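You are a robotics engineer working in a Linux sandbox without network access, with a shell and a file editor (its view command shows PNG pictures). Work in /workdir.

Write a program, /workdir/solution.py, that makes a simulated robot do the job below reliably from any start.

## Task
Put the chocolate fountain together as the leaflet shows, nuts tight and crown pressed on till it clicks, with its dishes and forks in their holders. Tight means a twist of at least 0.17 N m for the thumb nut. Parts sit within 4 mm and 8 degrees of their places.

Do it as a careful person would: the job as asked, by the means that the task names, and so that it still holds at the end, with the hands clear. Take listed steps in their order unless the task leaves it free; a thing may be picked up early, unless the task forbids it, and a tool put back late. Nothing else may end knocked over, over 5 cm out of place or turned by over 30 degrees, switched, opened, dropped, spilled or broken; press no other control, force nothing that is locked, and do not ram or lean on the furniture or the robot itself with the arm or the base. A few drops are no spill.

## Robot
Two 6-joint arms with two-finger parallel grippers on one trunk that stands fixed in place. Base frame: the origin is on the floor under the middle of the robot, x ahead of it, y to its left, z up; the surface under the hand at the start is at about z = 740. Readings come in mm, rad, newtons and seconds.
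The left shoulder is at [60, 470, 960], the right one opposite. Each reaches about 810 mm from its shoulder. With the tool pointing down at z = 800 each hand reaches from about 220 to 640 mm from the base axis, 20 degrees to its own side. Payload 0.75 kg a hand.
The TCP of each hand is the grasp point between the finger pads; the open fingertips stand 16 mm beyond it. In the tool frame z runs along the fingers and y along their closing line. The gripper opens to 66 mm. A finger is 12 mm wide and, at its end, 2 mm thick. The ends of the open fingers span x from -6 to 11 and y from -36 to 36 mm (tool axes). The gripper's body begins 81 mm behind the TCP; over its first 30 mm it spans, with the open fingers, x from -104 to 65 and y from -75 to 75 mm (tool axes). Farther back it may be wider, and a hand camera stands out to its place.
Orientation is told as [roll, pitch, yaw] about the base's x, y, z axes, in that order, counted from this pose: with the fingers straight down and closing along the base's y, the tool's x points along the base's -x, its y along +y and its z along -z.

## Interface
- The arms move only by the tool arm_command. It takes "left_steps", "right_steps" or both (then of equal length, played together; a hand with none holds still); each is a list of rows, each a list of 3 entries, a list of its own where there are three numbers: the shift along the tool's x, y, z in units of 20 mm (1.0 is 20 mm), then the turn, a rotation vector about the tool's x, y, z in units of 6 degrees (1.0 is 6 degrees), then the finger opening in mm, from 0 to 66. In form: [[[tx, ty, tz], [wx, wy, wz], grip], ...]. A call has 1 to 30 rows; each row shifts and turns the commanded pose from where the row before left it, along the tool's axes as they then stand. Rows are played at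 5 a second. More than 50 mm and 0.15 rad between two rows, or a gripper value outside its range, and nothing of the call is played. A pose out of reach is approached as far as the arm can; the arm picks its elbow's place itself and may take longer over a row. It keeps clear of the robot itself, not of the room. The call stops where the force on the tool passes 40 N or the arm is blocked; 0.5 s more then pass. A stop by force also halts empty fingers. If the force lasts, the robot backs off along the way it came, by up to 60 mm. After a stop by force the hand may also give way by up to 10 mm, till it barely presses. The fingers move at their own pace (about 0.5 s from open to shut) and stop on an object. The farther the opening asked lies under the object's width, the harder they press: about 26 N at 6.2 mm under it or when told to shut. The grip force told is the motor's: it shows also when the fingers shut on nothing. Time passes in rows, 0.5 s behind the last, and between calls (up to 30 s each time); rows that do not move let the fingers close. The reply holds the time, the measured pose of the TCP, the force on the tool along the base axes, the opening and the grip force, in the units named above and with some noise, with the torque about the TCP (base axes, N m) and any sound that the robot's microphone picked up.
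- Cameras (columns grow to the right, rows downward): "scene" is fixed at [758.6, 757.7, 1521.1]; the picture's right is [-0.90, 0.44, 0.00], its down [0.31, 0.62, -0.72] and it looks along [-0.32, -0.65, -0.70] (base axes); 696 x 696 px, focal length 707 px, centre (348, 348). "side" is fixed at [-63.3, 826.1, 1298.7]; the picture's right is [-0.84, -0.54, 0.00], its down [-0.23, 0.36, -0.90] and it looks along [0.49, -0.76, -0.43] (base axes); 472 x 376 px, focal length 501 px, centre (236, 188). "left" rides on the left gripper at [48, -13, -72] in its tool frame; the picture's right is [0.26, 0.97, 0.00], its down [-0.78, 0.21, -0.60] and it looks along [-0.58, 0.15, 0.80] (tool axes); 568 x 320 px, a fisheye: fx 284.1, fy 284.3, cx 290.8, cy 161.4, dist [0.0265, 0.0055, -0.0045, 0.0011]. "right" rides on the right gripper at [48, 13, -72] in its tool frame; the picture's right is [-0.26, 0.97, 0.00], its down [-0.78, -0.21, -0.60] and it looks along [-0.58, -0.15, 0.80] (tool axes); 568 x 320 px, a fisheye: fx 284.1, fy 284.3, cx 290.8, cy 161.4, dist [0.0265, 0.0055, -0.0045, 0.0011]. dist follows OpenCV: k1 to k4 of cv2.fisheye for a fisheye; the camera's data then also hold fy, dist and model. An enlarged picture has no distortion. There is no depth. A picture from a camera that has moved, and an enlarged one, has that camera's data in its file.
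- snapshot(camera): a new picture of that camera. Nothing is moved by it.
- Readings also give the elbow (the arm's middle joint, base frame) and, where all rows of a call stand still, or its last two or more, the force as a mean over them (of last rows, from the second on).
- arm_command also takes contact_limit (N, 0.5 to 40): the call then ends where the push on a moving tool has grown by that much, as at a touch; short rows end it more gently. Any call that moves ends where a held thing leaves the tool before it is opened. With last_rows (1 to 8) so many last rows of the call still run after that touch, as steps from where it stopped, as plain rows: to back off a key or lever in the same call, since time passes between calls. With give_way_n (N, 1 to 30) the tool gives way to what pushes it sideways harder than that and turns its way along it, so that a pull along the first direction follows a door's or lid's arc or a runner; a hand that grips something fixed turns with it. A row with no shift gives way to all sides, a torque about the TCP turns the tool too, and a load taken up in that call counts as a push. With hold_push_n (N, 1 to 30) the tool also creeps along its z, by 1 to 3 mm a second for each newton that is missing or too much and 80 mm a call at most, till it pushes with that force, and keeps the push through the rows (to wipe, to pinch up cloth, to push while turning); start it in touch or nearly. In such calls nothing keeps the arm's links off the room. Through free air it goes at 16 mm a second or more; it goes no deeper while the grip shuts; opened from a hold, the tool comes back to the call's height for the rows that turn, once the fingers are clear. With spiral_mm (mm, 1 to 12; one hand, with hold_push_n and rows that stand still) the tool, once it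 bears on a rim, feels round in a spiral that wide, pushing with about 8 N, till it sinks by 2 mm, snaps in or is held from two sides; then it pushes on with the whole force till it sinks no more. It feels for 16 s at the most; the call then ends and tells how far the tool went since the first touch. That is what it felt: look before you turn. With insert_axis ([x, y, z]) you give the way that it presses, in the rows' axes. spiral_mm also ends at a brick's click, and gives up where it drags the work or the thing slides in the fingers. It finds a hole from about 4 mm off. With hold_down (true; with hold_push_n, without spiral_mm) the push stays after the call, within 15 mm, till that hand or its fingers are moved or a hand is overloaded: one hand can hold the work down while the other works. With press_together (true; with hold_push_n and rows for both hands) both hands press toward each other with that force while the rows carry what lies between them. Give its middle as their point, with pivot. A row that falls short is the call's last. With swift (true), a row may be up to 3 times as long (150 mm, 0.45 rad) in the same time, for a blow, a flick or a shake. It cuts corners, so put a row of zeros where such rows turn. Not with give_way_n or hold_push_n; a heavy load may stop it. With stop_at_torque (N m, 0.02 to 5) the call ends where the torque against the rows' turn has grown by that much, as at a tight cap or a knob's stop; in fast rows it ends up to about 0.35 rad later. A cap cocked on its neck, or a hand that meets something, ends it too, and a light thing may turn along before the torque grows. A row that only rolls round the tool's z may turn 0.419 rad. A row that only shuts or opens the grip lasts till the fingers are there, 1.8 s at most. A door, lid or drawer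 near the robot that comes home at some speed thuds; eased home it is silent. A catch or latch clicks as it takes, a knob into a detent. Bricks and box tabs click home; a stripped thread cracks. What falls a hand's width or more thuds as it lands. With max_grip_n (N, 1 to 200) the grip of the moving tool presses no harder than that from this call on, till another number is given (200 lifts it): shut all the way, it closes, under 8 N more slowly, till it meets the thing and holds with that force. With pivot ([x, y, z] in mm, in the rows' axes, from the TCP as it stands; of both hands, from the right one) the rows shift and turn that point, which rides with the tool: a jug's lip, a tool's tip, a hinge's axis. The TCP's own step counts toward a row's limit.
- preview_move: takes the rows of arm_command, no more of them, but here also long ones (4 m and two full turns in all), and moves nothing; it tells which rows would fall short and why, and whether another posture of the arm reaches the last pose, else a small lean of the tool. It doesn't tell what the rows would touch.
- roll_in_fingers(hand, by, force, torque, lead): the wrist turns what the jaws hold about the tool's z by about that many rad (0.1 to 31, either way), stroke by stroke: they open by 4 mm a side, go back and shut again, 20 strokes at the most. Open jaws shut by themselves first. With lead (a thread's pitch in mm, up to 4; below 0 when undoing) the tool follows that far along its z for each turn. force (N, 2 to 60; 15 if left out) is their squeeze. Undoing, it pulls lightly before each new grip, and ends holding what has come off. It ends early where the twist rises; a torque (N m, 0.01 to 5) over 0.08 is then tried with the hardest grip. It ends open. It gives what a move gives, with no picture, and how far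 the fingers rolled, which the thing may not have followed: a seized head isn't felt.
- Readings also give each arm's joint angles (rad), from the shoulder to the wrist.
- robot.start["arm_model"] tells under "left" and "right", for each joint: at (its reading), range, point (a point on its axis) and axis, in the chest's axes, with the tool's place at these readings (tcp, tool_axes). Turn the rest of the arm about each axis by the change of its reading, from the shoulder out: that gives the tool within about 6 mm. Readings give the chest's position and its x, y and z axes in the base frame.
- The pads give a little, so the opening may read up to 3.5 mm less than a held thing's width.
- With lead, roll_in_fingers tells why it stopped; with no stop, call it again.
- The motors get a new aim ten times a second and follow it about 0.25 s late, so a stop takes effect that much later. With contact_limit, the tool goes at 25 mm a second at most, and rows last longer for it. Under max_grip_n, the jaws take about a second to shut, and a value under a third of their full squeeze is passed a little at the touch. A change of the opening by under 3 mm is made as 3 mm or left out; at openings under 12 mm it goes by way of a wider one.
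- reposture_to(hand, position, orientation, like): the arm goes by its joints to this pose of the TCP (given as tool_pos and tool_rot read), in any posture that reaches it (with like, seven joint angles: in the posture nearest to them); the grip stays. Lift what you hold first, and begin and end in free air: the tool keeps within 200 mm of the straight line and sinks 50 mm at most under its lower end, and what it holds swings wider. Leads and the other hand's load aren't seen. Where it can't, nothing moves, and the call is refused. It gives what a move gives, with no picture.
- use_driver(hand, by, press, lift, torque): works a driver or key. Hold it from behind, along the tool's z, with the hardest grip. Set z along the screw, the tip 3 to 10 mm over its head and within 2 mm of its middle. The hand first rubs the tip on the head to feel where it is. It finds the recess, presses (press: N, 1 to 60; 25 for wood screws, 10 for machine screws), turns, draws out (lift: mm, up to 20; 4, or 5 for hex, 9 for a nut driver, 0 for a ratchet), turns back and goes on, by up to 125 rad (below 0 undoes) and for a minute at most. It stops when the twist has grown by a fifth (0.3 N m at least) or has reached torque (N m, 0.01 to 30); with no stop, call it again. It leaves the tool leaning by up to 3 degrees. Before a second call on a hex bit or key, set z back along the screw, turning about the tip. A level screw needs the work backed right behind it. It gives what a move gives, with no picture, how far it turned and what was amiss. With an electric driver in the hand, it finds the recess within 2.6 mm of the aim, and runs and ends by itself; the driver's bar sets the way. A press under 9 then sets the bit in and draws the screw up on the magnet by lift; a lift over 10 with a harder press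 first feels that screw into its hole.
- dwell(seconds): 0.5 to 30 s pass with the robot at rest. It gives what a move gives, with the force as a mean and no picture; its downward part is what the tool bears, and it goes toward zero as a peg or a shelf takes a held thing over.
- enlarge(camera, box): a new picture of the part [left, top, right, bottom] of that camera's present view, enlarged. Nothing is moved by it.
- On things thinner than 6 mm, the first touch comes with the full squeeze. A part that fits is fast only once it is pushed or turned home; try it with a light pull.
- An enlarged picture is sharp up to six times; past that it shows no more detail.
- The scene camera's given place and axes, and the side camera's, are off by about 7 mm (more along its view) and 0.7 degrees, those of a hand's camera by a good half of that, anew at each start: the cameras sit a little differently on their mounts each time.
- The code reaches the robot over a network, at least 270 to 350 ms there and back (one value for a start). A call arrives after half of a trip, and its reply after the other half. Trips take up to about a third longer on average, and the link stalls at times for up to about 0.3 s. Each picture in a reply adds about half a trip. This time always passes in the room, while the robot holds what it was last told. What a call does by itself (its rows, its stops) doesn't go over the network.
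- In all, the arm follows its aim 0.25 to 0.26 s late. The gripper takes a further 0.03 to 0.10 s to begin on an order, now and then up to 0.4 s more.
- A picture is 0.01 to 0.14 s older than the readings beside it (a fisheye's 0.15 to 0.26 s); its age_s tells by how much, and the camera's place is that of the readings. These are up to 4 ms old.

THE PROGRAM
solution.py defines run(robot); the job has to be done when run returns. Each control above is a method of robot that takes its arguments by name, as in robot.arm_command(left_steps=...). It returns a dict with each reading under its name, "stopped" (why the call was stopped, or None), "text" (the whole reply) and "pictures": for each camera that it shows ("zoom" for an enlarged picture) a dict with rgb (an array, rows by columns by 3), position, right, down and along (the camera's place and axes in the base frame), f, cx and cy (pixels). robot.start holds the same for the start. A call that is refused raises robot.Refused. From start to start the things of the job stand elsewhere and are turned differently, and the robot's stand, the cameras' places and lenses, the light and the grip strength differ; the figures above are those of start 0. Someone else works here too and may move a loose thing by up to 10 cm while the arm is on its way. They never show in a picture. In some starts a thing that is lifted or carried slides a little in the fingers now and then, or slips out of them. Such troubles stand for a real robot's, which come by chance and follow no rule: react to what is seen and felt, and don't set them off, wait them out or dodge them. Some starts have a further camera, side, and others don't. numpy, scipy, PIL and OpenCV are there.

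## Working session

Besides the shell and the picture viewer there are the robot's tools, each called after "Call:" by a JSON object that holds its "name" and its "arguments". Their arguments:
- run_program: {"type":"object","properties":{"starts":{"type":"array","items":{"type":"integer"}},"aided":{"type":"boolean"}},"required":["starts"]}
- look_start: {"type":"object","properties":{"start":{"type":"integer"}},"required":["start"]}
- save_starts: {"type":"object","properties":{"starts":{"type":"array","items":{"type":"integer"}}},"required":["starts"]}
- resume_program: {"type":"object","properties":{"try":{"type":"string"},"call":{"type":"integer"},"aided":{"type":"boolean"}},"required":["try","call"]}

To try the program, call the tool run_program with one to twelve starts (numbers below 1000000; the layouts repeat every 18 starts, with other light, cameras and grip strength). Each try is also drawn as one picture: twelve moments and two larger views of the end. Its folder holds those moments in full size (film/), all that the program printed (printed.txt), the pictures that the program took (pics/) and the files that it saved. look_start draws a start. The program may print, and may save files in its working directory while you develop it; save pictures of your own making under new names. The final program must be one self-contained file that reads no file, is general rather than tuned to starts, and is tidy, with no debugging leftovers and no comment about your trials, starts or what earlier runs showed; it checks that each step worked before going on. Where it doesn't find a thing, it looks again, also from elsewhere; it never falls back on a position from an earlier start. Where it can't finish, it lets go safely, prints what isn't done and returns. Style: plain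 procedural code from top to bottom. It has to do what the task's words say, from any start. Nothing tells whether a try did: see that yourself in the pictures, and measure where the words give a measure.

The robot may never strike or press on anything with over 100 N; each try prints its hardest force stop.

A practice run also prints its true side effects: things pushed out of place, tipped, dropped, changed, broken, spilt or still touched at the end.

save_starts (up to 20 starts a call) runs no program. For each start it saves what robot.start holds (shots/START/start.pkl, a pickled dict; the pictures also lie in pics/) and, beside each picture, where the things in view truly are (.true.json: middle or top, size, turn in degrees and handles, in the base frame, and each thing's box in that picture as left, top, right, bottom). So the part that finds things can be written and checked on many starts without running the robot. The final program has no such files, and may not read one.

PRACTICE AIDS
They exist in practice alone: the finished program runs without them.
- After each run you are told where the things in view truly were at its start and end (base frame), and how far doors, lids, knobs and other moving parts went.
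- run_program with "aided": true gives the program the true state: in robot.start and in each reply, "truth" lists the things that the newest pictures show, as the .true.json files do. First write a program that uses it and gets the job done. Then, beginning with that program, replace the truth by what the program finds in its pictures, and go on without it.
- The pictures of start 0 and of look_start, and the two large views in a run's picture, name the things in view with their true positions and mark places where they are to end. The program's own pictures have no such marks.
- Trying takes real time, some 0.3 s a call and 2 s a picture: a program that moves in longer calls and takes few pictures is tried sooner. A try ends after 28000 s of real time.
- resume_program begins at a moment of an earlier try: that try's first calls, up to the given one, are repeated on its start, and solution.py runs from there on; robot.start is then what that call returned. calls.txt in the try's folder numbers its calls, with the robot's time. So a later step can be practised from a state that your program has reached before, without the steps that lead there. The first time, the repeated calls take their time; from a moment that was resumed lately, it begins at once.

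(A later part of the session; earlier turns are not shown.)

```bash
cd /workdir && cat src/50_moves.py src/60_seeing.py
```

```text
# ---------------------------------------------------------------- moving

class Trouble(Exception):
    """A step did not work out."""


link = {"heard": ""}
PARKED = {hand: np.array([0.25 * SIDE[hand], -0.45, 1.85, 0, 1.5, 0]) for hand in HANDS}


def read(reply):
    for hand, arm in arms.items():
        roll, pitch, yaw = reply[hand + "_tool_rot"]
        arm["q"] = motor_angles(hand, frame(reply[hand + "_tool_pos"], turn(EZ * yaw) @ turn(EY * pitch) @ turn(EX * roll) @ DOWN))
        arm["width"] = reply[hand + "_width"]
        if arm["holds"] is not None:
            arm["holds"]["pose"] = tool_pose(hand) @ arm["holds"]["in hand"]
    link["reply"] = reply
    link["heard"] += str(reply.get("heard", ""))
    return reply


def reposture(hand, q):
    """Go by the joints to an aim that is then known exactly."""
    M = links(hand, q)[2]
    angles = Rotation.from_matrix(M[:3, :3] @ DOWN).as_euler("xyz")
    read(link["robot"].reposture_to(hand=hand, position=M[:3, 3].tolist(), orientation=angles.tolist()))
    arms[hand]["aim"] = q


def send(hand, aims, grip=None):
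    """Play a row for each aim, given as motor angles; rows that are too long are split."""
    arm = arms[hand]
    grip = float(arm["grip"] if grip is None else np.clip(grip, 0, 66))
    rows, here = [], links(hand, arm["aim"])[2]
    for q in aims:
        goal, start = links(hand, q)[2], here
        step = inverse(start) @ goal
        count = int(max(norm(step[:3, 3]) / 49, norm(turn_of(step[:3, :3])) / 0.147)) + 1
        for k in range(count):
            there = blend(start, goal, (k + 1) / count)
            step, here = inverse(here) @ there, there
            rows.append([(step[:3, 3] / 20).tolist(), (turn_of(step[:3, :3]) / (6 * RAD)).tolist(), grip])
    arm["aim"], arm["grip"] = np.array(aims[-1]), grip
    for k in range(0, len(rows), 30):
        reply = read(link["robot"].arm_command(**{hand + "_steps": rows[k:k + 30]}))
        if reply["stopped"]:
            arm["aim"] = arm["q"] + lag(hand, arm["q"], 0)
            raise Trouble("the %s arm was %s" % (hand, reply["stopped"]))


def lag(hand, q, way):
    """How far the aim must lead each joint against sag and friction when it turns one way (1), the other (-1) or rests."""
    arm = arms[hand]
    load = np.ones(6)
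    load[1] = 0.1 + 0.9 * gravity_torques(hand, q)[1] / 8
    return (arm["sag"] + way * arm["rub"]) * load


def follow(hand, path, grip=None, free=True, rest=True):
    """Make the joints pass through a path and rest at its end. A free move also teaches their sag and friction."""
    arm = arms[hand]
    ways = np.clip(np.diff(np.vstack([arm["q"], path]), axis=0) / [0.0006, 0.0012, 0.0015, 0.002, 0.002, 0.002], -1, 1)
    aims = [q + lag(hand, q, way) for q, way in zip(path, ways)]
    send(hand, aims + [aims[-1], path[-1] + lag(hand, path[-1], 0)] * rest, grip)
    miss = np.clip(path[-1] - arm["q"], -0.012, 0.012)
    if free:
        moving = np.abs(ways[-1]) > 0.99
        arm["sag"] += miss * np.where(moving, 0.4, [0.4, 0, 0.3, 0.4, 0.4, 0.4])
        arm["rub"][1:3] = np.maximum(arm["rub"] + 0.4 * miss * ways[-1] * moving, 0.003)[1:3]


def miss_of(hand, M, point):
    """How far a point that rides on the tool is from where it would be with the tool at M, and by what angle."""
    here = tool_pose(hand)
    return carry(here, point) - carry(M, point), norm(turn_of(here[:3, :3] @ M[:3, :3].T))


def settle(hand, M, slack=0.7, point=TIP, tries=5):
    """Correct the arm's trailing until the tool is at a pose."""
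    q = angles_for(hand, M)
    for _ in range(tries):
        off, angle = miss_of(hand, M, point)
        if norm(off * [1, 1, 0.6]) < slack and angle < slack * 0.6 * RAD:
            break
        follow(hand, [q])


def straight(hand, M, step=12.0, start=None):
    """The joint angles along a straight line of the tool, slowing at its end."""
    start = tool_pose(hand) if start is None else start
    count = int(max(norm(M[:3, 3] - start[:3, 3]), 200 * norm(turn_of(M[:3, :3] @ start[:3, :3].T))) / step) + 1
    return [angles_for(hand, blend(start, M, t)) for t in list((np.arange(count) + 0.7) / count) + [1]]


def glide(hand, M, step=12.0, grip=None, free=True):
    follow(hand, straight(hand, M, step), grip, free)


def riding_points(hand, opening=None):
    arm = arms[hand]
    points = hand_points(hand, arm["width"] if opening is None else opening)
    return points if arm["holds"] is None else np.vstack([points, carry(arm["holds"]["in hand"], thing_points(arm["holds"]))])


def travel(hand, q, grip=None):
    """Go to some joint angles on a free route, with a held thing kept level and the other arm out of the way."""
    arm = arms[hand]
    if q is not PARKED[hand]:
        park(OTHER[hand])
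    points, blocks = riding_points(hand, max(arm["width"], grip or 0)), obstacles(hand)
    path = route(hand, arm["q"], q, points, blocks, arm["holds"] is not None) if clearance(hand, q, points, blocks) > 0 else None
    if path is None:
        raise Trouble("there is no free way for the %s arm" % hand)
    path = np.vstack([arm["q"], path])
    eased = [0.7 * path[0] + 0.3 * path[1]] + list(path[1:-1]) + [0.3 * path[-2] + 0.7 * path[-1], 0.07 * path[-2] + 0.93 * path[-1], q]
    follow(hand, eased, grip)
    if norm(miss_of(hand, true_pose(hand, q), TIP)[0]) > 20:
        raise Trouble("the %s arm did not get to its goal" % hand)


def park(hand):
    if norm(arms[hand]["q"] - PARKED[hand]) > 0.2:
        travel(hand, PARKED[hand])
        reposture(hand, arms[hand]["aim"])


def grip_at(hand, opening):
    """Move only the fingers; gives the width at which they come to rest."""
    send(hand, [arms[hand]["aim"]], opening)
    return arms[hand]["width"]


# ---------------------------------------------------------------- looking

cameras = {}
BODY_SHAPES = {hand: make_shape((-15, 0, -125), 130, hulls=[hull(p) for p in body_pieces(hand)]) for hand in HANDS}
LINK_SHAPE = make_shape((0, 0, 150), 200, cones=lathe([(0, -40), (42, -40), (42, 330), (0, 330)]))


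def arm_screens(hand, own):
    """The parts of an arm that may be in the way of a camera; for its own camera only the fingers."""
    tool, wide = tool_pose(hand), np.array([1.04, 1.01, 1.0])
    pieces = [hull(np.vstack([p * wide + d for d in np.vstack([np.eye(3), -np.eye(3)]) * (0.5 if own else 2)]))
              for p in finger_pieces(arms[hand]["width"])]
    screens = [(make_shape((0, 0, -35), 100, hulls=pieces), tool)]
    if not own:
        points = carry(stand_of(hand), links(hand, arms[hand]["q"])[0][1:4])
        screens += [(LINK_SHAPE, frame(a, turn(swing(EZ, b - a)))) for a, b in zip(points, points[1:])]
        screens.append((BODY_SHAPES[hand], tool))
    return screens


def thing_screens(*skip):
    return [(SHAPES[t["name"]], t["pose"]) for t in things if not any(t is s for s in skip)]


def lens_of(name):
    """A camera's whole view as it stands now, without a new picture."""
    pose = tool_pose(name) @ mount_of(name) if name in HANDS else cameras[name]["pose"]
    return dict(cameras[name], pose=pose, name=name, screens=[s for hand in HANDS for s in arm_screens(hand, hand == name)])


def look(name, points=None):
    """A new picture of a camera, enlarged to hold some points; None if they are out of its view."""
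    lens = lens_of(name)
    if points is None:
        picture = link["robot"].snapshot(camera=name)["pictures"][name]
    else:
        size = np.array(lens["rgb"].shape[1::-1])
        ahead = unit(points - lens["pose"][:3, 3]) @ lens["pose"][:3, 2] > 0.55
        uv = project(lens, points[ahead])
        if not in_picture(lens, uv).any():
            return None
        low, high = np.clip(uv.min(0) - 6, 0, size), np.clip(uv.max(0) + 6, 0, size)
        box = np.round(np.append(low, high)).astype(int).tolist()
        picture = link["robot"].enlarge(camera=name, box=box)["pictures"]["zoom"]
    return dict(make_view(picture), pose=lens["pose"], name=name, screens=lens["screens"])


def around(p, r):
    return np.asarray(p, float) + r * np.vstack([np.eye(3), -np.eye(3), unit(np.array(np.meshgrid(*[(-1, 1)] * 3)).reshape(3, -1).T)])


def extent(thing, margin, pose=None):
    P = carry(thing["pose"] if pose is None else pose, thing_points(thing))
    return np.vstack([P + d for d in around((0, 0, 0), margin)[:6]])


def fixed_parts(skip=None):
    return [(SHAPES[t["name"]], t["pose"]) for t in things if t.get("landmark") and t is not skip]


def loose_screens():
    return [(SHAPES[t["name"]], t["pose"]) for t in things if not t.get("landmark")]


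def find_camera(view, doubt):
    """Correct a view's pose from the fountain's fixed parts in it; doubt (mm) is how far off they may appear."""
    eye, axes, parts = view["pose"][:3, 3], view["pose"][:3, :3], fixed_parts()
    far = norm(eye - SHAPES["base"]["middle"])
    starts = [np.eye(4)]
    if doubt > 4:
        step = max(doubt / 12, 2) / far
        moves = move_grid(*[(as_turn(axes[:, k]), doubt / far, step) for k in (0, 1)], (as_turn(axes[:, 2]), doubt / 400, 1.5 * RAD))
        scores = vote(view, *parts[0], moves, eye, step * far, loose_screens())
        starts = [nudged(np.eye(4), move, eye) for move in best_moves(moves, scores, 3, 8, far)]
    reaches = [r for r in (8, 6, 4, 3, 2, 1.2, 0.8) if r <= max(doubt, 2)]
    fits = [fit(parts, start, [view], [doubt] * 3 + [doubt / 300] * 3, reaches=reaches, screens=loose_screens(), prior=np.eye(4)) for start in starts]
    best = max(fits, key=lambda f: f["found"])
    if best["found"] < 0.4 or best["count"] < 40:
        return None
    view["pose"] = inverse(best["pose"]) @ view["pose"]
    view["screens"] = [(shape, inverse(best["pose"]) @ pose) for shape, pose in view["screens"]]
    return best


def calibrate_mount(hand):
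    """Find where a hand's camera sits from the outlines of the open fingers."""
    arm, shape = arms[hand], fingers_shape(arms[hand]["width"])
    view = dict(look(hand, carry(tool_pose(hand), around((3, 0, 0), 50))), pose=arm["mount"], screens=[])
    fine, tried = move_grid(*[(as_shift(e), 3, 1.5) for e in np.eye(3)]), []
    for coarse in move_grid(*[(as_shift(e), 12, 6) for e in np.eye(3)]):
        scores = vote(view, shape, frame(coarse[:3]), fine, TIP, 1.5)
        tried.append((scores.max(), coarse[:3] + fine[scores.argmax(), :3]))
    fits = [fit([(shape, np.eye(4))], frame(shift), [view], [5] * 3 + [0.6 * RAD] * 3, about=arm["mount"][:3, 3],
                reaches=(2, 1.5, 1, 0.6, 0.4, 0.3), prior=np.eye(4)) for _, shift in sorted(tried, key=lambda t: -t[0])[:4]]
    best = max(fits, key=lambda f: f["found"])
    if best["found"] > 0.75:
        arm["mount"] = inverse(best["pose"]) @ arm["mount"]
    return best["found"] > 0.75


def red_spot(view):
    """The middle of the motor housing, taken as the largest red patch."""
    rgb = cv2.GaussianBlur(view["rgb"], (0, 0), 1.5).astype(float)
    red = (rgb[..., 0] > 1.7 * rgb[..., 1:].max(2)) & (rgb[..., 0] > 45)
    count, _, stats, middles = cv2.connectedComponentsWithStats(red.astype(np.uint8))
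    if count < 2:
        return None
    k = 1 + stats[1:, 4].argmax()
    p = at_height(view, middles[k], 52)
    return p if stats[k, 4] > 8000 * px_per_mm(view, p) ** 2 else None


def move_origin(M):
    """Make the pose M the origin of the frame that everything is told in."""
    for arm in arms.values():
        arm["stand"] = inverse(M) @ arm["stand"]
    for item in list(cameras.values()) + [t for t in things if t["name"] != "base" and not t.get("done")]:
        item["pose"] = inverse(M) @ item["pose"]


def search_base(view, p):
    """The likeliest pose of the fountain's base near a point."""
    moves, tried = move_grid((as_shift(EX), 32, 4), (as_shift(EY), 32, 4), (as_turn(EZ), 3 * RAD, 1.5 * RAD)), []
    for yaw in np.arange(-42, 43, 7) * RAD:
        pose = upright(p * [1, 1, 0], yaw)
        scores = vote(view, SHAPES["base"], pose, moves, p, 4, [(SHAPES[t["name"]], pose @ t["pose"]) for t in things if t.get("done")])
        tried.append((scores.max(), nudged(pose, moves[scores.argmax()], p)))
    return max(tried, key=lambda t: t[0])[1]


def find_base(name):
    """Put the origin under the fountain's base, as one camera shows it."""
    p = red_spot(look(name))
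    view = None if p is None else look(name, around(p, 230))
    if view is not None:
        move_origin(search_base(view, p))
    return view is not None


def tints(view):
    """Redness, blueness and lightness of each pixel, on a log scale."""
    red, green, blue = np.moveaxis(np.log(cv2.GaussianBlur(view["rgb"], (0, 0), 1.0) + np.float32(4)), 2, 0)
    return np.dstack([red - green, blue - green, green])


def note_mat(view):
    """Keep the mat's colour as a camera shows it round the base."""
    P = move_grid((EX, 170, 10), (EY, 260, 10))
    uv = project(view, P[~hidden_in(view, P, view["screens"] + fixed_parts())])
    cameras[view["name"]].setdefault("mat", np.median(pixels(tints(view), uv[in_picture(view, uv)]), axis=0))


def calibrate_fixed(name):
    view = look(name, np.vstack([extent(t, 25) for t in things if t.get("landmark")]))
    if view is not None and find_camera(view, 35):
        cameras[name].update(pose=view["pose"], known=True)
        note_mat(view)


def calibrate_hand(hand, doubt):
    """Learn the arm's errors from a look at the fountain's fixed parts; gives the view if that worked."""
    view = look(hand, np.vstack([extent(t, 0) for t in things if t.get("landmark")]))
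    best = None if view is None else find_camera(view, doubt)
    if best:
        learn_errors(hand, arms[hand]["q"], view["pose"], SHAPES["base"]["middle"], 0.5 * best["cov"])
        note_mat(view)
    return view if best else None


def gaze(hand, at, heading, tilt, far, roll=0.0):
    """The joint angles that put a point into the free upper part of the hand camera's picture."""
    R = tool_axes(heading, tilt) @ turn(EZ * roll)
    mount = arms[hand]["mount"]
    return angles_for(hand, frame(at - R @ (mount[:3, 3] + far * unit(mount[:3, 2] - 0.33 * mount[:3, 1])), R))


def views_of(points, hands=()):
    """Pictures of some points from the fixed cameras and from some hands."""
    views = [look(name, points) for name in cameras if cameras[name].get("known") or name in hands]
    return [view for view in views if view is not None]


def follow_base():
    """Keep the origin under the fountain's base, which may have been pushed."""
    base = named("base")[0]
    views = views_of(extent(base, 30))
    for attempt in range(3):
        near = np.zeros(3) if attempt < 2 else red_spot(look(views[0]["name"]))
        start = np.eye(4) if attempt == 0 or near is None else search_base(views[0], near)
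        screens = [(SHAPES[t["name"]], start @ t["pose"] if t.get("done") else t["pose"]) for t in things if t is not base]
        best = fit([(SHAPES["base"], np.eye(4))], start, views, [3, 3, 0.01, 1e-4, 1e-4, 2 * RAD], reaches=(6, 4, 3, 2, 1.2, 0.8), screens=screens)
        say("BASE %.2f" % best["found"], best["count"], ptxt(best["pose"]))
        if best["found"] > 0.4:
            return move_origin(best["pose"])
    raise Trouble("the fountain's base is not to be seen")


def get_bearings(robot):
    """Find the fountain's base, and from it the true poses of the cameras and the hands."""
    link["robot"] = robot
    to_mat = frame((0, 0, -740 - MAT_THICKNESS))
    for hand in HANDS:
        arms[hand] = {"stand": to_mat, "errors": np.zeros(len(ERROR_SPREAD)), "cov": np.diag(ERROR_SPREAD ** 2), "grip": 66.0, "holds": None,
                      "sag": np.array([0, -0.026, -0.012, 0, 0, 0]), "rub": np.array([0.003, 0.021, 0.011, 0.003, 0.003, 0.003])}
    read(robot.start)
    for name, picture in robot.start["pictures"].items():
        cameras[name] = make_view(picture)
        cameras[name]["pose"] = to_mat @ cameras[name]["pose"]
        if name in HANDS:
            arms[name]["mount"] = inverse(tool_pose(name)) @ cameras[name]["pose"]
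    for hand in HANDS:
        reposture(hand, PARKED[hand])
    fixed = [name for name in cameras if name not in HANDS]
    if not any(find_base(name) for name in fixed):
        raise Trouble("the fountain's base is not to be seen")
    things.extend({"name": name, "pose": frame(p), "landmark": True} for name, p in (("base", (0, 0, 0)), ("rack", RACK)))
    things.extend({"name": "fork" if hole in RACK_HOLES else "auger", "pose": frame(RACK + (*hole, 0))} for hole in RACK_HOLES + [AUGER_HOLE])
    for name in fixed:
        calibrate_fixed(name)
    for hand in HANDS:
        side, doubt, mounted = SIDE[hand], 40, False
        for heading, tilt, far, roll in ((-25, 20, 400, 0), (-75, 10, 360, 0), (-40, 35, 380, 70), (-60, 32, 370, -50)):
            travel(hand, gaze(hand, np.array([0, 30.0 * side, 30]), side * heading * RAD, tilt * RAD, far, side * roll * RAD), 66)
            mounted = mounted or calibrate_mount(hand)
            if mounted and calibrate_hand(hand, doubt):
                doubt = 15
        if doubt > 15:
            raise Trouble("the %s hand's camera does not find the base" % hand)
    park("right")
```

```bash
cd /workdir && cat src/65_finding.py src/70_grasps.py
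```

```text
# ---------------------------------------------------------------- finding the loose things

LOOSE = {"bowl": 1, "tower": 1, "large tier": 1, "medium tier": 1, "small tier": 1, "dish": 2, "crown": 1, "nut": 2}
TWOFOLD = ("bowl", "tower")
SLENDER = {"auger": 3 * RAD, "fork": 8 * RAD}
MAT_EDGE = -214


def named(name):
    return [t for t in things if t["name"] == name]


def across(far):
    return [(as_shift(EX), far), (as_shift(EY), far)]


def seek(views, thing, pose, axes, spread, grain=2.0, about=None, tries=3, shape=None):
    """Search some views for a thing near a pose, along some moves given with their extents, and fit it."""
    shape, screens = shape or SHAPES[thing["name"]], thing_screens(thing)
    about = carry(pose, shape["middle"]) if about is None else about
    moves = move_grid(*[(move, far, grain / (1 if move[:3].any() else shape["size"])) for move, far in axes])
    scores = sum(vote(view, shape, pose, moves, about, grain, screens) for view in views)
    starts = [nudged(pose, move, about) for move in best_moves(moves, scores, tries, 1.9 * grain, shape["size"])] or [pose]
    finest = max([0.5] + [1.2 / px_per_mm(view, about) for view in views])
    fits = [fit([(shape, np.eye(4))], start, views, spread, about=carry(start @ inverse(pose), about), screens=screens, prior=start,
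                reaches=np.geomspace(1.5 * grain, finest, 5)) for start in starts]
    return max(fits, key=lambda f: f["found"])


def standing_spread(name):
    return [4, 4, 1.5, 0.6 * RAD, 0.6 * RAD, 4 * RAD if name in TWOFOLD else 1e-4]


def best_yaw(view, thing, pose):
    """Turn a thing so that its holes, flange or flight meet the picture's edges."""
    shape = SHAPES[thing["name"]]
    marks = dict(shape, rings=shape["rings"][-2:], sides=shape["sides"][:0])
    moves = move_grid((as_shift(EX), 1, 1), (as_shift(EY), 1, 1))
    turns = [turned(pose, EZ * yaw) for yaw in np.arange(90) * (2 if thing["name"] in TWOFOLD else 4) * RAD]
    return max(turns, key=lambda M: vote(view, marks, M, moves, M[:3, 3], 1.5, thing_screens(thing), 90).max())


def is_free(name, p):
    """Whether a thing could stand at a point, on the mat or the table beside it."""
    blocks = np.vstack([bulk_of(t) for t in things])
    blocks[:, 5] = -1e4
    return -250 < p[0] < 174 and abs(p[1]) < 495 and distances(np.array([[p[0], p[1], 3]]), blocks).min() > SHAPES[name]["bulk"][0, 4] - 6


def upright_fits(view, name, centre, radius):
    """Fits of an upright thing at its likeliest places within a radius of a point."""
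    shape, screens, places = dict(SHAPES[name], lines=[]), thing_screens(), []
    tile = np.clip(0.08 * norm(view["pose"][:3, 3] - centre), 16, 48) // 4 * 4
    moves = move_grid(*[(*axis, 4) for axis in across(tile)])
    for offset in move_grid((EX, radius - tile, 2 * tile), (EY, radius - tile, 2 * tile)):
        pose = frame((centre + offset) * [1, 1, 0])
        if -245 - tile < pose[0, 3] < 170 + tile and in_picture(view, project(view, carry(pose, shape["middle"])), -20):
            scores = vote(view, shape, pose, moves, pose[:3, 3], 4, screens, 120)
            places += [(scores[k], pose[:3, 3] + moves[k, :3]) for k in scores.argsort()[-4:]]
    kept, thing = [], {"name": name}
    for _, p in sorted(places, key=lambda place: -place[0]):
        if len(kept) < 3 + LOOSE[name] and all(norm(p - other) > 14 for other in kept) and is_free(name, p):
            kept.append(p)
    fits = [seek([view], thing, frame(p), across(6), standing_spread(name), tries=2, shape=shape) for p in kept]
    if name in TWOFOLD:
        fits = [seek([view], thing, best_yaw(view, thing, f["pose"]), across(2), standing_spread(name), tries=1)
                for f in sorted(fits, key=lambda f: -f["found"])[:2]]
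    return fits


def grey_patches(view, skip=None):
    """Masks of the dark grey patches that are about as large as a nut and no part of a known thing."""
    red, blue, light = np.moveaxis(tints(view) - cameras[view["name"]]["mat"], 2, 0)
    grey = ((red > 0.12) & (blue > -0.13) & (light < -0.15) | (light < -1.15)).astype(np.uint8)
    rows, cols = np.nonzero(grey[::3, ::3])
    behind = at_height(view, 3 * np.column_stack([cols, rows]) + 1, -MAT_THICKNESS)
    own = np.zeros_like(grey[::3, ::3])
    own[rows, cols] = (behind[:, 0] > -256) & ~hidden_in(view, behind, view["screens"] + thing_screens(skip))
    grey *= np.kron(own, np.ones((3, 3), np.uint8))[:len(grey), :len(grey[0])]
    size = 2 * int(2.5 * px_per_mm(view, at_height(view, np.array(grey.shape[::-1]) / 2, 0))) + 1
    grey = cv2.morphologyEx(grey, cv2.MORPH_OPEN, cv2.getStructuringElement(cv2.MORPH_ELLIPSE, (size, size)))
    count, labels, stats, middles = cv2.connectedComponentsWithStats(grey)
    return [labels == k for k in range(1, count) if 150 < stats[k, 4] / px_per_mm(view, at_height(view, middles[k], 0)) ** 2 < 1300]


def overlap(view, patch, points):
    """How well the outline round some points covers a patch, from 0 to 1."""
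    inside = cv2.fillConvexPoly(np.zeros(patch.shape, np.uint8), cv2.convexHull(np.round(project(view, points)).astype(np.int32)), 1) > 0
    return np.sum(inside & patch) / np.sum(inside | patch)


def nut_fit(view, nut, patch):
    """The best fit of a nut to a patch: flat, leaning on the mat's edge, or standing on its rim."""
    uv = np.mean(np.nonzero(patch), axis=1)[::-1]
    x, middle = at_height(view, uv, 3)[0], SHAPES["nut"]["middle"]
    floors = [z for z, possible in ((0, x > MAT_EDGE - 8), (-MAT_THICKNESS, x < MAT_EDGE)) if possible]
    ways = [(np.eye(3), z + 7, 1) for z in floors]
    ways += [(turn(EZ * yaw) @ turn(EY * 90 * RAD), z + 12.2, 10) for z in floors for yaw in np.arange(0, 180, 22.5) * RAD]
    ways += [(turn(-EY * lean * RAD), 1, 10) for lean in (25, 40, 55) if abs(x - MAT_EDGE + 9) < 12]
    fits = [seek([view], nut, frame(at_height(view, uv, z) - R @ middle, R), across(2),
                 [4, 4, 2] + [doubt * RAD] * 3, tries=1) for R, z, doubt in ways]
    for f in fits:
        f["found"] = np.sqrt(f["found"] * overlap(view, patch, carry(f["pose"], thing_points(nut))))
    return max(fits, key=lambda f: f["found"] + 0.04 * (lean_of(f["pose"]) < 10 * RAD))


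def missing():
    return [name for name, count in LOOSE.items() if len(named(name)) < count]


def spot(view, centre, radius, least=0.66):
    """Add to the things those missing ones that a view shows clearly near a point."""
    for name in missing():
        if name == "nut":
            fits = [nut_fit(view, {"name": name}, patch) for patch in grey_patches(view)]
        else:
            fits = upright_fits(view, name, centre, radius)
        for best in sorted(fits, key=lambda f: -f["found"]):
            thing = {"name": name, "pose": best["pose"]}
            shown = in_picture(view, project(view, extent(thing, 0))).mean() > 0.7 and best["count"] > 14
            if name in missing() and best["found"] > least and shown and is_free(name, carry(best["pose"], SHAPES[name]["middle"])):
                things.append(thing)


def vantages():
    """Views of the mat's parts with their middles and radii: from the fixed cameras, then from free hands."""
    corners = np.array([(a, b, 0) for a in (-1, 1) for b in (-1, 1)])
    for name in cameras:
        for x, y, radius in ((-40, 320, 215), (-40, -320, 215), (-150, 0, 170)) if cameras[name].get("known") else ():
            centre = np.array([x, y, 0.0])
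            yield look(name, np.vstack([centre + radius * corners + EZ * z for z in (0, 60)])), centre, radius
    for x, y in ((-160, 70), (-150, 330), (40, 350)):
        for hand in HANDS:
            centre = np.array([x, y * SIDE[hand], 0.0])
            out = centre - carry(stand_of(hand), SHOULDER[hand])
            travel(hand, gaze(hand, centre, np.arctan2(out[1], out[0]), np.clip(norm(out[:2]) / 8 - 65, -15, 25) * RAD, 370))
            yield look(hand, around(centre, 170)), centre, 220


def survey():
    """Look about until all loose things are known."""
    seen = []
    for vantage in vantages() if missing() else ():
        if vantage[0] is not None:
            seen.append(vantage)
            spot(*vantage)
        if not missing():
            return
    for vantage in seen:
        spot(*vantage, 0.55)


# ---------------------------------------------------------------- choosing a grasp

PAD, CORNER, BITE = np.array([3.4, 0, 8.0]), np.array([8.04, 0, 15.7]), np.array([3.4, 0, 11.5])
STAND_OFF, RISE, CRAMPED = 70, 50, 100


def pinch(tilt, low, aside=0.0):
    """The tool's pose in a thing's frame: the pads on its axis, or aside of it, and the fingertips down to a height."""
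    R = tool_axes(0, tilt * RAD)
    return frame(np.append(EY[:2] * aside - (R @ PAD)[:2], low - (R @ CORNER)[2]), R)


def kind(width, opening, grasps, step=15):
    """How wide a thing is where it is gripped, how far to open for it, its grasps, and their turns about the vertical."""
    return {"width": width, "opening": opening, "grasps": grasps, "yaws": np.arange(0, 360, step) * RAD}


KINDS = {
    "bowl": kind(2.7, 26, [pinch(tilt, 22.5, side * 93.7) for tilt in (0, 15, 30) for side in (1, -1)]),
    "tower": kind(26.9, 60, [pinch(tilt, 143) for tilt in (35, 45, 55, 25)]),
    "nut": kind(24.4, 36, [pinch(34, 5.5)]),
    "auger": kind(12.7, 40, [pinch(tilt, 174) for tilt in (70, 65, 75, 60)]),
    "large tier": kind(45, 66, [pinch(tilt, 23.5) for tilt in (55, 58, 52)]),
    "medium tier": kind(39, 62, [pinch(tilt, 23.5) for tilt in (50, 55, 45)]),
    "small tier": kind(34, 58, [pinch(tilt, 23.5) for tilt in (50, 55, 45)]),
    "crown": kind(38.5, 62, [pinch(tilt, 15) for tilt in (50, 55, 45)]),
    "dish": kind(51, 66, [pinch(tilt, 15) for tilt in (0, 15, 30)]),
    "fork": kind(11.7, 32, [pinch(45, 130), pinch(58, 130), pinch(65, 144), pinch(70, 144)], 5),
}


def backed(M, by):
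    return M @ frame((0, 0, -by))


def awkwardness(hand, M, rise, opening, blocks, body_blocks):
    """A cost of a tool pose with the way in along the fingers and the way up; infinite where a joint or the room runs out."""
    poses = [M, backed(M, STAND_OFF / 2), backed(M, STAND_OFF), shifted(M, EZ * rise / 2), shifted(M, EZ * rise)]
    angles = [angles_for(hand, pose) for pose in poses]
    margin = min(within_range(q) for q in angles)
    if margin < -0.06:
        return np.inf
    points = hand_points(hand, opening)
    room = min(min(clearance(hand, q, points, blocks), gap(carry(pose, BODY_POINTS[hand]), body_blocks)) for q, pose in zip(angles, poses))
    if room < -1.5:
        return np.inf
    cost = 3 * np.exp(-margin / 0.15) + 4 * np.exp(-room / 8) + 0.25 * abs(angles[0][3]) + 0.15 * abs(angles[0][5])
    return cost + CRAMPED * (margin < 0 or room < 1.5)


def costs_round(hand, thing, pose, grasp, rise, opening):
    """The cost of a grasp of a thing at a pose, for each turn about the vertical."""
    blocks, own = obstacles(hand, [thing], other_arm=False), bulk_of(thing, pose)
    middle = carry(pose, SHAPES[thing["name"]]["middle"])
    poses = [turned(pose @ grasp, EZ * yaw, middle) for yaw in KINDS[thing["name"]]["yaws"]]
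    return np.array([awkwardness(hand, M, rise, opening, blocks, own) for M in poses])


def plan_carry(hand, thing, goal, descent):
    """The easiest way for a hand to take an upright thing to a goal: its cost, the grasp and the goal."""
    spec, best = KINDS[thing["name"]], (CRAMPED, None, goal)
    for rank, grasp in enumerate(spec["grasps"]):
        take = costs_round(hand, thing, thing["pose"], grasp, RISE, spec["opening"]) + 0.12 * rank
        if take.min() >= best[0]:
            continue
        leave = costs_round(hand, thing, goal, grasp, descent, release_opening(thing))
        costs = take + (np.minimum(leave, np.roll(leave, len(leave) // 2)) if thing["name"] in TWOFOLD else leave.min())
        if costs.min() < best[0]:
            best = (costs.min(), upright((0, 0, 0), spec["yaws"][costs.argmin()]) @ grasp, goal)
    return best


def release_opening(thing):
    return min(KINDS[thing["name"]]["width"] + (7 if thing["name"] == "nut" else 15), 66)


def plan_righting(hand, nut, goal):
    """The easiest way to take a tipped nut across its rim and set it down so that it falls flat, upper face up."""
    middle, axis = carry(nut["pose"], SHAPES["nut"]["middle"]), nut["pose"][:3, 2]
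    axis = axis * np.sign(axis @ [-0.3, 0, 1])
    lean, best = np.arccos(axis[2]), (CRAMPED, None, goal)
    left = max(lean - 58 * RAD, 0)
    down = turned(nut["pose"], unit(np.cross(axis, EZ)) * (lean - left), middle)
    down = shifted(down, goal[:3, 3] + EZ * (8 * np.cos(left) + 13.2 * np.sin(left)) - middle)
    blocks = obstacles(hand, [nut], other_arm=False)
    for way, tilt, out in itertools.product((1, -1), (28, 15), (0, 3)):
        R = tool_axes(np.arctan2(-way * axis[1], -way * axis[0]), way * tilt * RAD)
        M = frame(middle + out * axis - R @ BITE, R)
        cost = awkwardness(hand, M, RISE, KINDS["nut"]["opening"], blocks, bulk_of(nut))
        if cost < best[0]:
            cost += costs_round(hand, nut, down, inverse(nut["pose"]) @ M, RISE, release_opening(nut)).min()
            best = min(best, (cost, inverse(nut["pose"]) @ M, down), key=lambda plan: plan[0])
    return best


def is_tipped(thing):
    return lean_of(thing["pose"]) > 15 * RAD


def free_spots(thing):
    """Poses where a thing could be parked: for a fork the empty sockets, else the free places on the mat between the arms."""
    blocks = np.vstack([bulk_of(t) for t in things if t is not thing])
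    if thing["name"] in SLENDER:
        spots = [frame((*p, TRAY_TOP)) for p in SOCKETS if thing["name"] == "fork"]
        return [M for M in spots if all(norm((t["pose"] - M)[:2, 3]) > 15 for t in named("fork"))]
    blocks[:, 5], rated = -1e4, []
    for p in move_grid((EX, 180, 20), (EY, 420, 30)):
        P = carry(upright(p, yaw_of(thing["pose"])), thing_points(thing))
        room = gap(P, blocks, 70)
        if room > 22 and P[:, 0].min() > MAT_EDGE + 18:
            rated.append((norm(p - [-160, 0, 0]) - 4 * room, p))
    spots = []
    for _, p in sorted(rated, key=lambda r: r[0]):
        if len(spots) < 10 and all(norm(p - M[:3, 3]) > 45 for M in spots):
            spots.append(upright(p, yaw_of(thing["pose"])))
    return spots


def plan_direct(candidates, goal, descent):
    """The cost, grasp, goal, hand and thing of the easiest way to get one of some things to a goal."""
    plans = [(*plan_carry(hand, thing, goal, descent), hand, thing) for thing in candidates if not is_tipped(thing) for hand in HANDS]
    return min(plans + [(CRAMPED,)], key=lambda plan: plan[0])


def plan_relay(candidates, goal, descent):
    """The like for a first move to a spot from where a hand can take the thing on to the goal."""
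    plans = [(CRAMPED,)]
    for thing in candidates:
        for spot in free_spots(thing):
            if norm((spot - goal)[:3, 3]) < 15 or len(plans) > 4:
                continue
            pose, thing["pose"] = thing["pose"], spot
            onward = plan_direct([thing], goal, descent)[0]
            thing["pose"] = pose
            for hand in HANDS if onward < CRAMPED else ():
                cost, *way = plan_righting(hand, thing, spot) if is_tipped(thing) else plan_carry(hand, thing, spot, RISE)
                if cost < CRAMPED:
                    plans.append((cost + onward, *way, hand, thing))
    return min(plans, key=lambda plan: plan[0])
```

```bash
cd /workdir && cat src/80_handling.py src/85_seating.py
```

```text
# ---------------------------------------------------------------- taking hold

def forget(thing):
    things[:] = [t for t in things if t is not thing]


def accept(thing, best):
    """Take a fit as a thing's pose; a thing that was not found is forgotten, to be looked for anew."""
    if best is None or best["found"] < 0.5 or best["count"] < 15:
        if thing["name"] not in SLENDER:
            forget(thing)
        raise Trouble("the %s is not where it was" % thing["name"])
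    thing["pose"] = best["pose"]


def lean_fit(views, thing, start, share=1.0):
    """The best fit of a slender thing that leans in its hole, within a share of its play from a pose."""
    leans = [(as_turn(e), share * SLENDER[thing["name"]]) for e in (EX, EY)]
    return seek(views, thing, start, leans, [1.5, 1.5, 0.7, 2 * RAD, 2 * RAD, 8 * RAD], 1.0, carry(start, EZ * 18), 6)


def find_lean(thing, hands=()):
    """Find how a slender thing leans in its hole."""
    start = upright(carry(thing["pose"], EZ * 18) - EZ * 18, yaw_of(thing["pose"]))
    views = views_of(extent(thing, 25, start), hands)
    if thing["name"] == "auger":
        start = best_yaw(views[0], thing, start)
    best = lean_fit(views, thing, start)
    for v in views: note("lean", thing, v, best)
    if best["found"] > 0.5 and best["count"] > 15:
        thing["pose"] = best["pose"]


def look_from_above(thing):
    """Find with the nearer hand's camera how a bowl or a tower is turned, or how a nut lies."""
    name, middle = thing["name"], carry(thing["pose"], SHAPES[thing["name"]]["middle"])
    hand = "left" if carry(inverse(stand_of("left")), middle)[1] > 0 else "right"
    out = middle - carry(stand_of(hand), SHOULDER[hand])
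    for far in (170, 230, 290) if name == "nut" else (290, 340):
        q = gaze(hand, middle, np.arctan2(out[1], out[0]), np.clip(norm(out[:2]) / 7 - 60, -15, 30) * RAD, far)
        if clearance(hand, q, hand_points(hand, 66), obstacles(hand, other_arm=False)) > 25:
            break
    travel(hand, q, 66)
    view = look(hand, extent(thing, 20))
    if name == "nut":
        fits = [nut_fit(view, thing, patch) for patch in grey_patches(view, thing)]
        best = min(fits, key=lambda f: norm(carry(f["pose"], SHAPES[name]["middle"]) - middle), default=None)
    else:
        best = seek([view], thing, thing["pose"], across(12), standing_spread(name), shape=dict(SHAPES[name], lines=[]))
        best = seek([view], thing, best_yaw(view, thing, best["pose"]), across(2), standing_spread(name), tries=1)
    if best: note("above", thing, view, best)
    accept(thing, best)


def look_closely(hand, thing, doubt):
    """Find a thing anew with the camera of a hand that is about to take it."""
    view, name = look(hand, extent(thing, doubt)), thing["name"]
    if name in SLENDER:
        best = lean_fit([view], thing, thing["pose"], doubt / 12)
    elif is_tipped(thing):
        best = seek([view], thing, thing["pose"], across(doubt), [3, 3, 1.5] + [4 * RAD] * 3)
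    else:
        best = seek([view], thing, thing["pose"], across(doubt) + [(as_turn(EZ), 6 * RAD)] * (name in TWOFOLD), standing_spread(name))
    note("close", thing, view, best)
    accept(thing, best)


def grip_spread(tool, slide, pivot):
    """How a held thing may sit between the pads: it slides and pivots in their plane, and hardly moves otherwise."""
    axes = np.kron(np.eye(2), tool[:3, :3])
    return axes @ np.diag(np.array([slide, 0.6, slide, 2 * RAD, pivot, 2 * RAD]) ** 2) @ axes.T


def is_holding(hand):
    return arms[hand]["width"] > KINDS[arms[hand]["holds"]["name"]]["width"] - 6


def find_in_hand(hand):
    """Find how the held thing sits between the fingers now; of a fork's swing its own hand sees too little."""
    thing, tool = arms[hand]["holds"], tool_pose(hand)
    view, fits, sure = look(hand, extent(thing, 10)), [], thing["name"] == "fork"
    for slide, pivot in ((4, 0 if sure else 10 * RAD), (12, 24 * RAD)):
        axes = [(as_shift(tool[:3, 0]), slide), (as_shift(tool[:3, 2]), slide), (as_turn(tool[:3, 1]), pivot)]
        if thing["name"] == "bowl":
            axes[0] = (as_turn(tool[:3, 0]), 6 * RAD)
        spread = grip_spread(tool, 2, 4 * RAD if pivot else 0.4 * RAD)
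        fits.append(seek([view], thing, thing["pose"], axes, spread, 2 + slide // 12, carry(tool, PAD)))
        note("held", thing, view, fits[-1])
        if fits[-1]["found"] > 0.65:
            break
    best = max(fits, key=lambda f: f["found"] + 0.05 * (f is fits[0]))
    if best["found"] < 0.35 or not is_holding(hand):
        raise Trouble("the %s is not seen in the %s hand" % (thing["name"], hand))
    thing["pose"], thing["in hand"] = best["pose"], inverse(tool) @ best["pose"]


def side_on(camera, tool):
    """How squarely a camera looks at the plane in which a held thing can swing, from 0 to 1."""
    return abs(unit((tool[:2, 3] - camera["pose"][:2, 3])) @ tool[:2, 1])


def find_swing(hand):
    """Find from the fixed cameras how a held fork has swung between the pads; tells whether they show it."""
    fork, tool = arms[hand]["holds"], tool_pose(hand)
    views = [view for view in views_of(extent(fork, 25)) if side_on(view, tool) > 0.45]
    axes = np.kron(np.eye(2), tool[:3, :3])
    spread = axes @ np.diag(np.array([1.2, 1.2, 1.2, 0.3 * RAD, 2 * RAD, 0.3 * RAD]) ** 2) @ axes.T
    moves = [(as_turn(tool[:3, 1]), 9 * RAD), (as_shift(tool[:3, 1]), 2)]
    best = seek(views, fork, fork["pose"], moves, spread, 1.0, carry(tool, PAD), 5) if views else None
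    for v in views: note("swing", fork, v, best)
    if best is None or best["found"] < 0.6 or tool[:3, 1] @ best["cov"][3:, 3:] @ tool[:3, 1] > (0.9 * RAD) ** 2:
        return False
    fork["pose"], fork["in hand"] = best["pose"], inverse(tool) @ best["pose"]
    return True


def show_fork(hand):
    """Hold a fork where a fixed camera shows its swing."""
    fork, fixed = arms[hand]["holds"], [camera for camera in cameras.values() if camera.get("known")]
    for x, y in ((-130, 230), (-170, 90), (-60, 330)):
        if find_swing(hand):
            return
        spot, grasp = frame((x, y * SIDE[hand], 110)), inverse(fork["in hand"])
        tools = [turned(spot, EZ * yaw) @ grasp for yaw in KINDS["fork"]["yaws"]]
        costs = costs_round(hand, fork, spot, grasp, 0, arms[hand]["width"]) - [8 * max(side_on(c, M) for c in fixed) for M in tools]
        if costs.min() < CRAMPED / 2:
            travel(hand, angles_for(hand, tools[costs.argmin()]))


def take(hand, thing, grasp):
    """Close in on a thing while looking at it, grip it and lift it."""
    spec = KINDS[thing["name"]]
    travel(hand, angles_for(hand, backed(thing["pose"] @ grasp, STAND_OFF)), spec["opening"])
    look_closely(hand, thing, 12)
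    glide(hand, backed(thing["pose"] @ grasp, 24))
    look_closely(hand, thing, 4)
    M = thing["pose"] @ grasp
    glide(hand, backed(M, 8), 6)
    settle(hand, backed(M, 8), 1.2, tries=2)
    glide(hand, M, 4, free=False)
    settle(hand, M, 2, tries=1)
    width = grip_at(hand, 0)
    say('miss', miss_of(hand, M, TIP)[0], 'width', width)
    if abs(width - spec["width"] + 1) > 4.5:
        grip_at(hand, spec["opening"])
        raise Trouble("the %s hand has missed the %s" % (hand, thing["name"]))
    thing.update({"in hand": inverse(tool_pose(hand)) @ thing["pose"], "taken from": thing["pose"]})
    arms[hand]["holds"] = thing
    glide(hand, shifted(tool_pose(hand), EZ * RISE), 6, free=False)
    find_in_hand(hand)


def let_go(hand):
    """Open the fingers and draw the hand back along them."""
    thing = arms[hand]["holds"]
    arms[hand]["holds"] = None
    grip_at(hand, release_opening(thing))
    glide(hand, backed(tool_pose(hand), STAND_OFF), 8)


# ---------------------------------------------------------------- seating a held thing

def difference(pose, start, about):
    """The shift of a point and the turn about it that take one pose to another."""
    move = pose @ inverse(start)
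    return np.append(carry(move, about) - about, turn_of(move[:3, :3]))


def measure(thing, goal, hands=()):
    """Refine a thing's pose against the fountain's fixed parts, in all views that show it; tells whether any did."""
    views = views_of(np.vstack([extent(thing, 25), extent(thing, 25, goal)]), hands)
    about, shape = thing["pose"][:3, 3], SHAPES[thing["name"]]
    spread = np.repeat([2, (0.5 if thing["name"] in SLENDER else 2) * RAD], 3)
    weight, pull = np.diag(1 / spread ** 2), np.zeros(6)
    for view in views:
        doubt = 2.5 if view["name"] in HANDS else 0.5
        wobble = [doubt] * 3 + [doubt / 300] * 3
        reaches = np.geomspace(max(doubt, 1.2), max(0.4, 1.5 / px_per_mm(view, about)), 4)
        scene = fit(fixed_parts(thing), np.eye(4), [view], wobble, about, reaches, loose_screens())
        if scene["found"] < 0.25 and scene["count"] > 100 and view["name"] not in HANDS:
            raise Trouble("the fountain is not where it was")
        if scene["found"] < 0.4:
            say("  scene fails", view["name"], scene["found"], scene["count"])
            scene.update(pose=np.eye(4), cov=np.diag(wobble) ** 2)
        note_scene(view, scene, thing)
        view["pose"] = inverse(scene["pose"]) @ view["pose"]
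        view["screens"] = [(s, inverse(scene["pose"]) @ pose) for s, pose in view["screens"]]
        own = fit([(shape, np.eye(4))], thing["pose"], [view], 1.5 * spread, about, np.append(3, reaches), thing_screens(thing))
        note("measure", thing, view, own)
        if own["found"] > 0.45 and own["count"] > 15:
            trust = np.linalg.inv(own["cov"] + scene["cov"])
            weight, pull = weight + trust, pull + trust @ difference(own["pose"], thing["pose"], about)
    thing["pose"] = nudged(thing["pose"], np.linalg.solve(weight, pull), about)
    say("MEASURED", thing["name"], (thing["pose"] - goal)[:3, 3], thing["pose"][:2, 2] / RAD, pull.any())
    return pull.any()


def measure_held(hand, goal):
    thing = arms[hand]["holds"]
    if thing["name"] == "fork":
        find_swing(hand)
    if measure(thing, goal, [hand]):
        thing["in hand"] = inverse(tool_pose(hand)) @ thing["pose"]
    else:
        find_in_hand(hand)


def tool_for(hand, pose, height=0.0):
    """The tool's pose that puts the held thing some height above a pose."""
    return shifted(pose, EZ * height) @ inverse(arms[hand]["holds"]["in hand"])


def hover(hand, goal, height, slack, tries):
    settle(hand, tool_for(hand, goal, height), slack, arms[hand]["holds"]["in hand"][:3, 3], tries)


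def carry_over(hand, goal, descent):
    """Carry the held thing to above a goal; gives the goal, turned about the vertical to suit the arm."""
    thing = arms[hand]["holds"]
    yaws = KINDS[thing["name"]]["yaws"]
    for _ in range(3):
        sat = thing["in hand"]
        costs = costs_round(hand, thing, goal, inverse(sat), descent, release_opening(thing)) + 0.15 * (yaws > 0)
        if thing["name"] in TWOFOLD:
            costs[np.abs(np.sin(yaws)) > 0.01] = np.inf
        if np.isinf(costs.min()):
            raise Trouble("the %s sits badly in the %s hand" % (thing["name"], hand))
        goal = turned(goal, EZ * yaws[costs.argmin()], carry(goal, SHAPES[thing["name"]]["middle"]))
        travel(hand, angles_for(hand, tool_for(hand, goal, descent)))
        find_in_hand(hand)
        if norm(difference(thing["in hand"], sat, PAD) * np.repeat([1, 60], 3)) < 4:
            break
    return goal


def feel_in(hand, goal, rim, play):
    """Try lightly where a held thing slips over an edge that lies rim above its goal, the likeliest place first."""
    thing = arms[hand]["holds"]
    size = max(play, 0.75)
    places = move_grid((EX, 4, 0.2), (EY, 4, 0.2)) * size
    covers = np.exp(-1.1 * (norm(places[:, None] - places, axis=2) / size) ** 2)
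    belief = 1 / (1 + (norm(places, axis=1) / size) ** 2) ** 2.5
    for _ in range(3 if thing["name"] in SLENDER else 5):
        aim = shifted(goal, places[(covers @ belief).argmax()])
        hover(hand, aim, rim + 2 + size, np.clip(play, 0.6, 1.3), 3)
        before = thing["pose"].copy()
        glide(hand, tool_for(hand, aim, rim - 7), 3, free=False)
        off = (thing["pose"] - goal)[:3, 3]
        say("peck aim", (aim - goal)[:2, 3], "hover", (before - goal)[:3, 3], "got", off, force(hand))
        if off[2] < rim - 3:
            return True
        belief *= 1 - 0.8 * np.exp(-(norm((places - off)[:, :2], axis=1) / play) ** 4)
    return False


def is_seated(thing, goal):
    off, loose = (thing["pose"] - goal)[:3, 3], thing["name"] in SLENDER
    return abs(off[2]) < 2 + loose and norm(off[:2]) < (5 if loose else 2.8) and lean_of(thing["pose"]) < (7.5 if loose else 3.5) * RAD


def seat(hand, goal, descent, rim, play):
    """Bring the held thing from above over an edge that fits it with some play, and down to its goal."""
    thing = arms[hand]["holds"]
    for _ in range(4):
        if thing["name"] == "fork":
            show_fork(hand)
        goal = carry_over(hand, goal, descent)
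        measure_held(hand, goal)
        glide(hand, tool_for(hand, goal, rim + 5), 8)
        hover(hand, goal, rim + 5, 1.5, 1)
        measure_held(hand, goal)
        if feel_in(hand, goal, rim, play):
            for _ in range(2):
                glide(hand, tool_for(hand, goal, -3), 4, free=False)
                measure_held(hand, goal)
                if is_seated(thing, goal):
                    return goal
        glide(hand, tool_for(hand, goal, descent), 5, free=False)
        find_in_hand(hand)
    raise Trouble("the %s does not go home" % thing["name"])


def set_down(hand, spot):
    """Park the held thing on the mat or, if it is slender, in a hole."""
    thing = arms[hand]["holds"]
    if thing["name"] in SLENDER:
        seat(hand, spot, RISE + 5, 40, 2.5)
    else:
        spot = carry_over(hand, spot, 35)
        glide(hand, tool_for(hand, spot, 5), 6)
        hover(hand, spot, 5, 1.5, 1)
        glide(hand, tool_for(hand, spot, -1), 3, free=False)
        thing["pose"] = upright(carry(thing["pose"], SHAPES[thing["name"]]["middle"]) * [1, 1, 0], yaw_of(thing["pose"]))
        thing["in hand"] = inverse(tool_pose(hand)) @ thing["pose"]
    let_go(hand)
```

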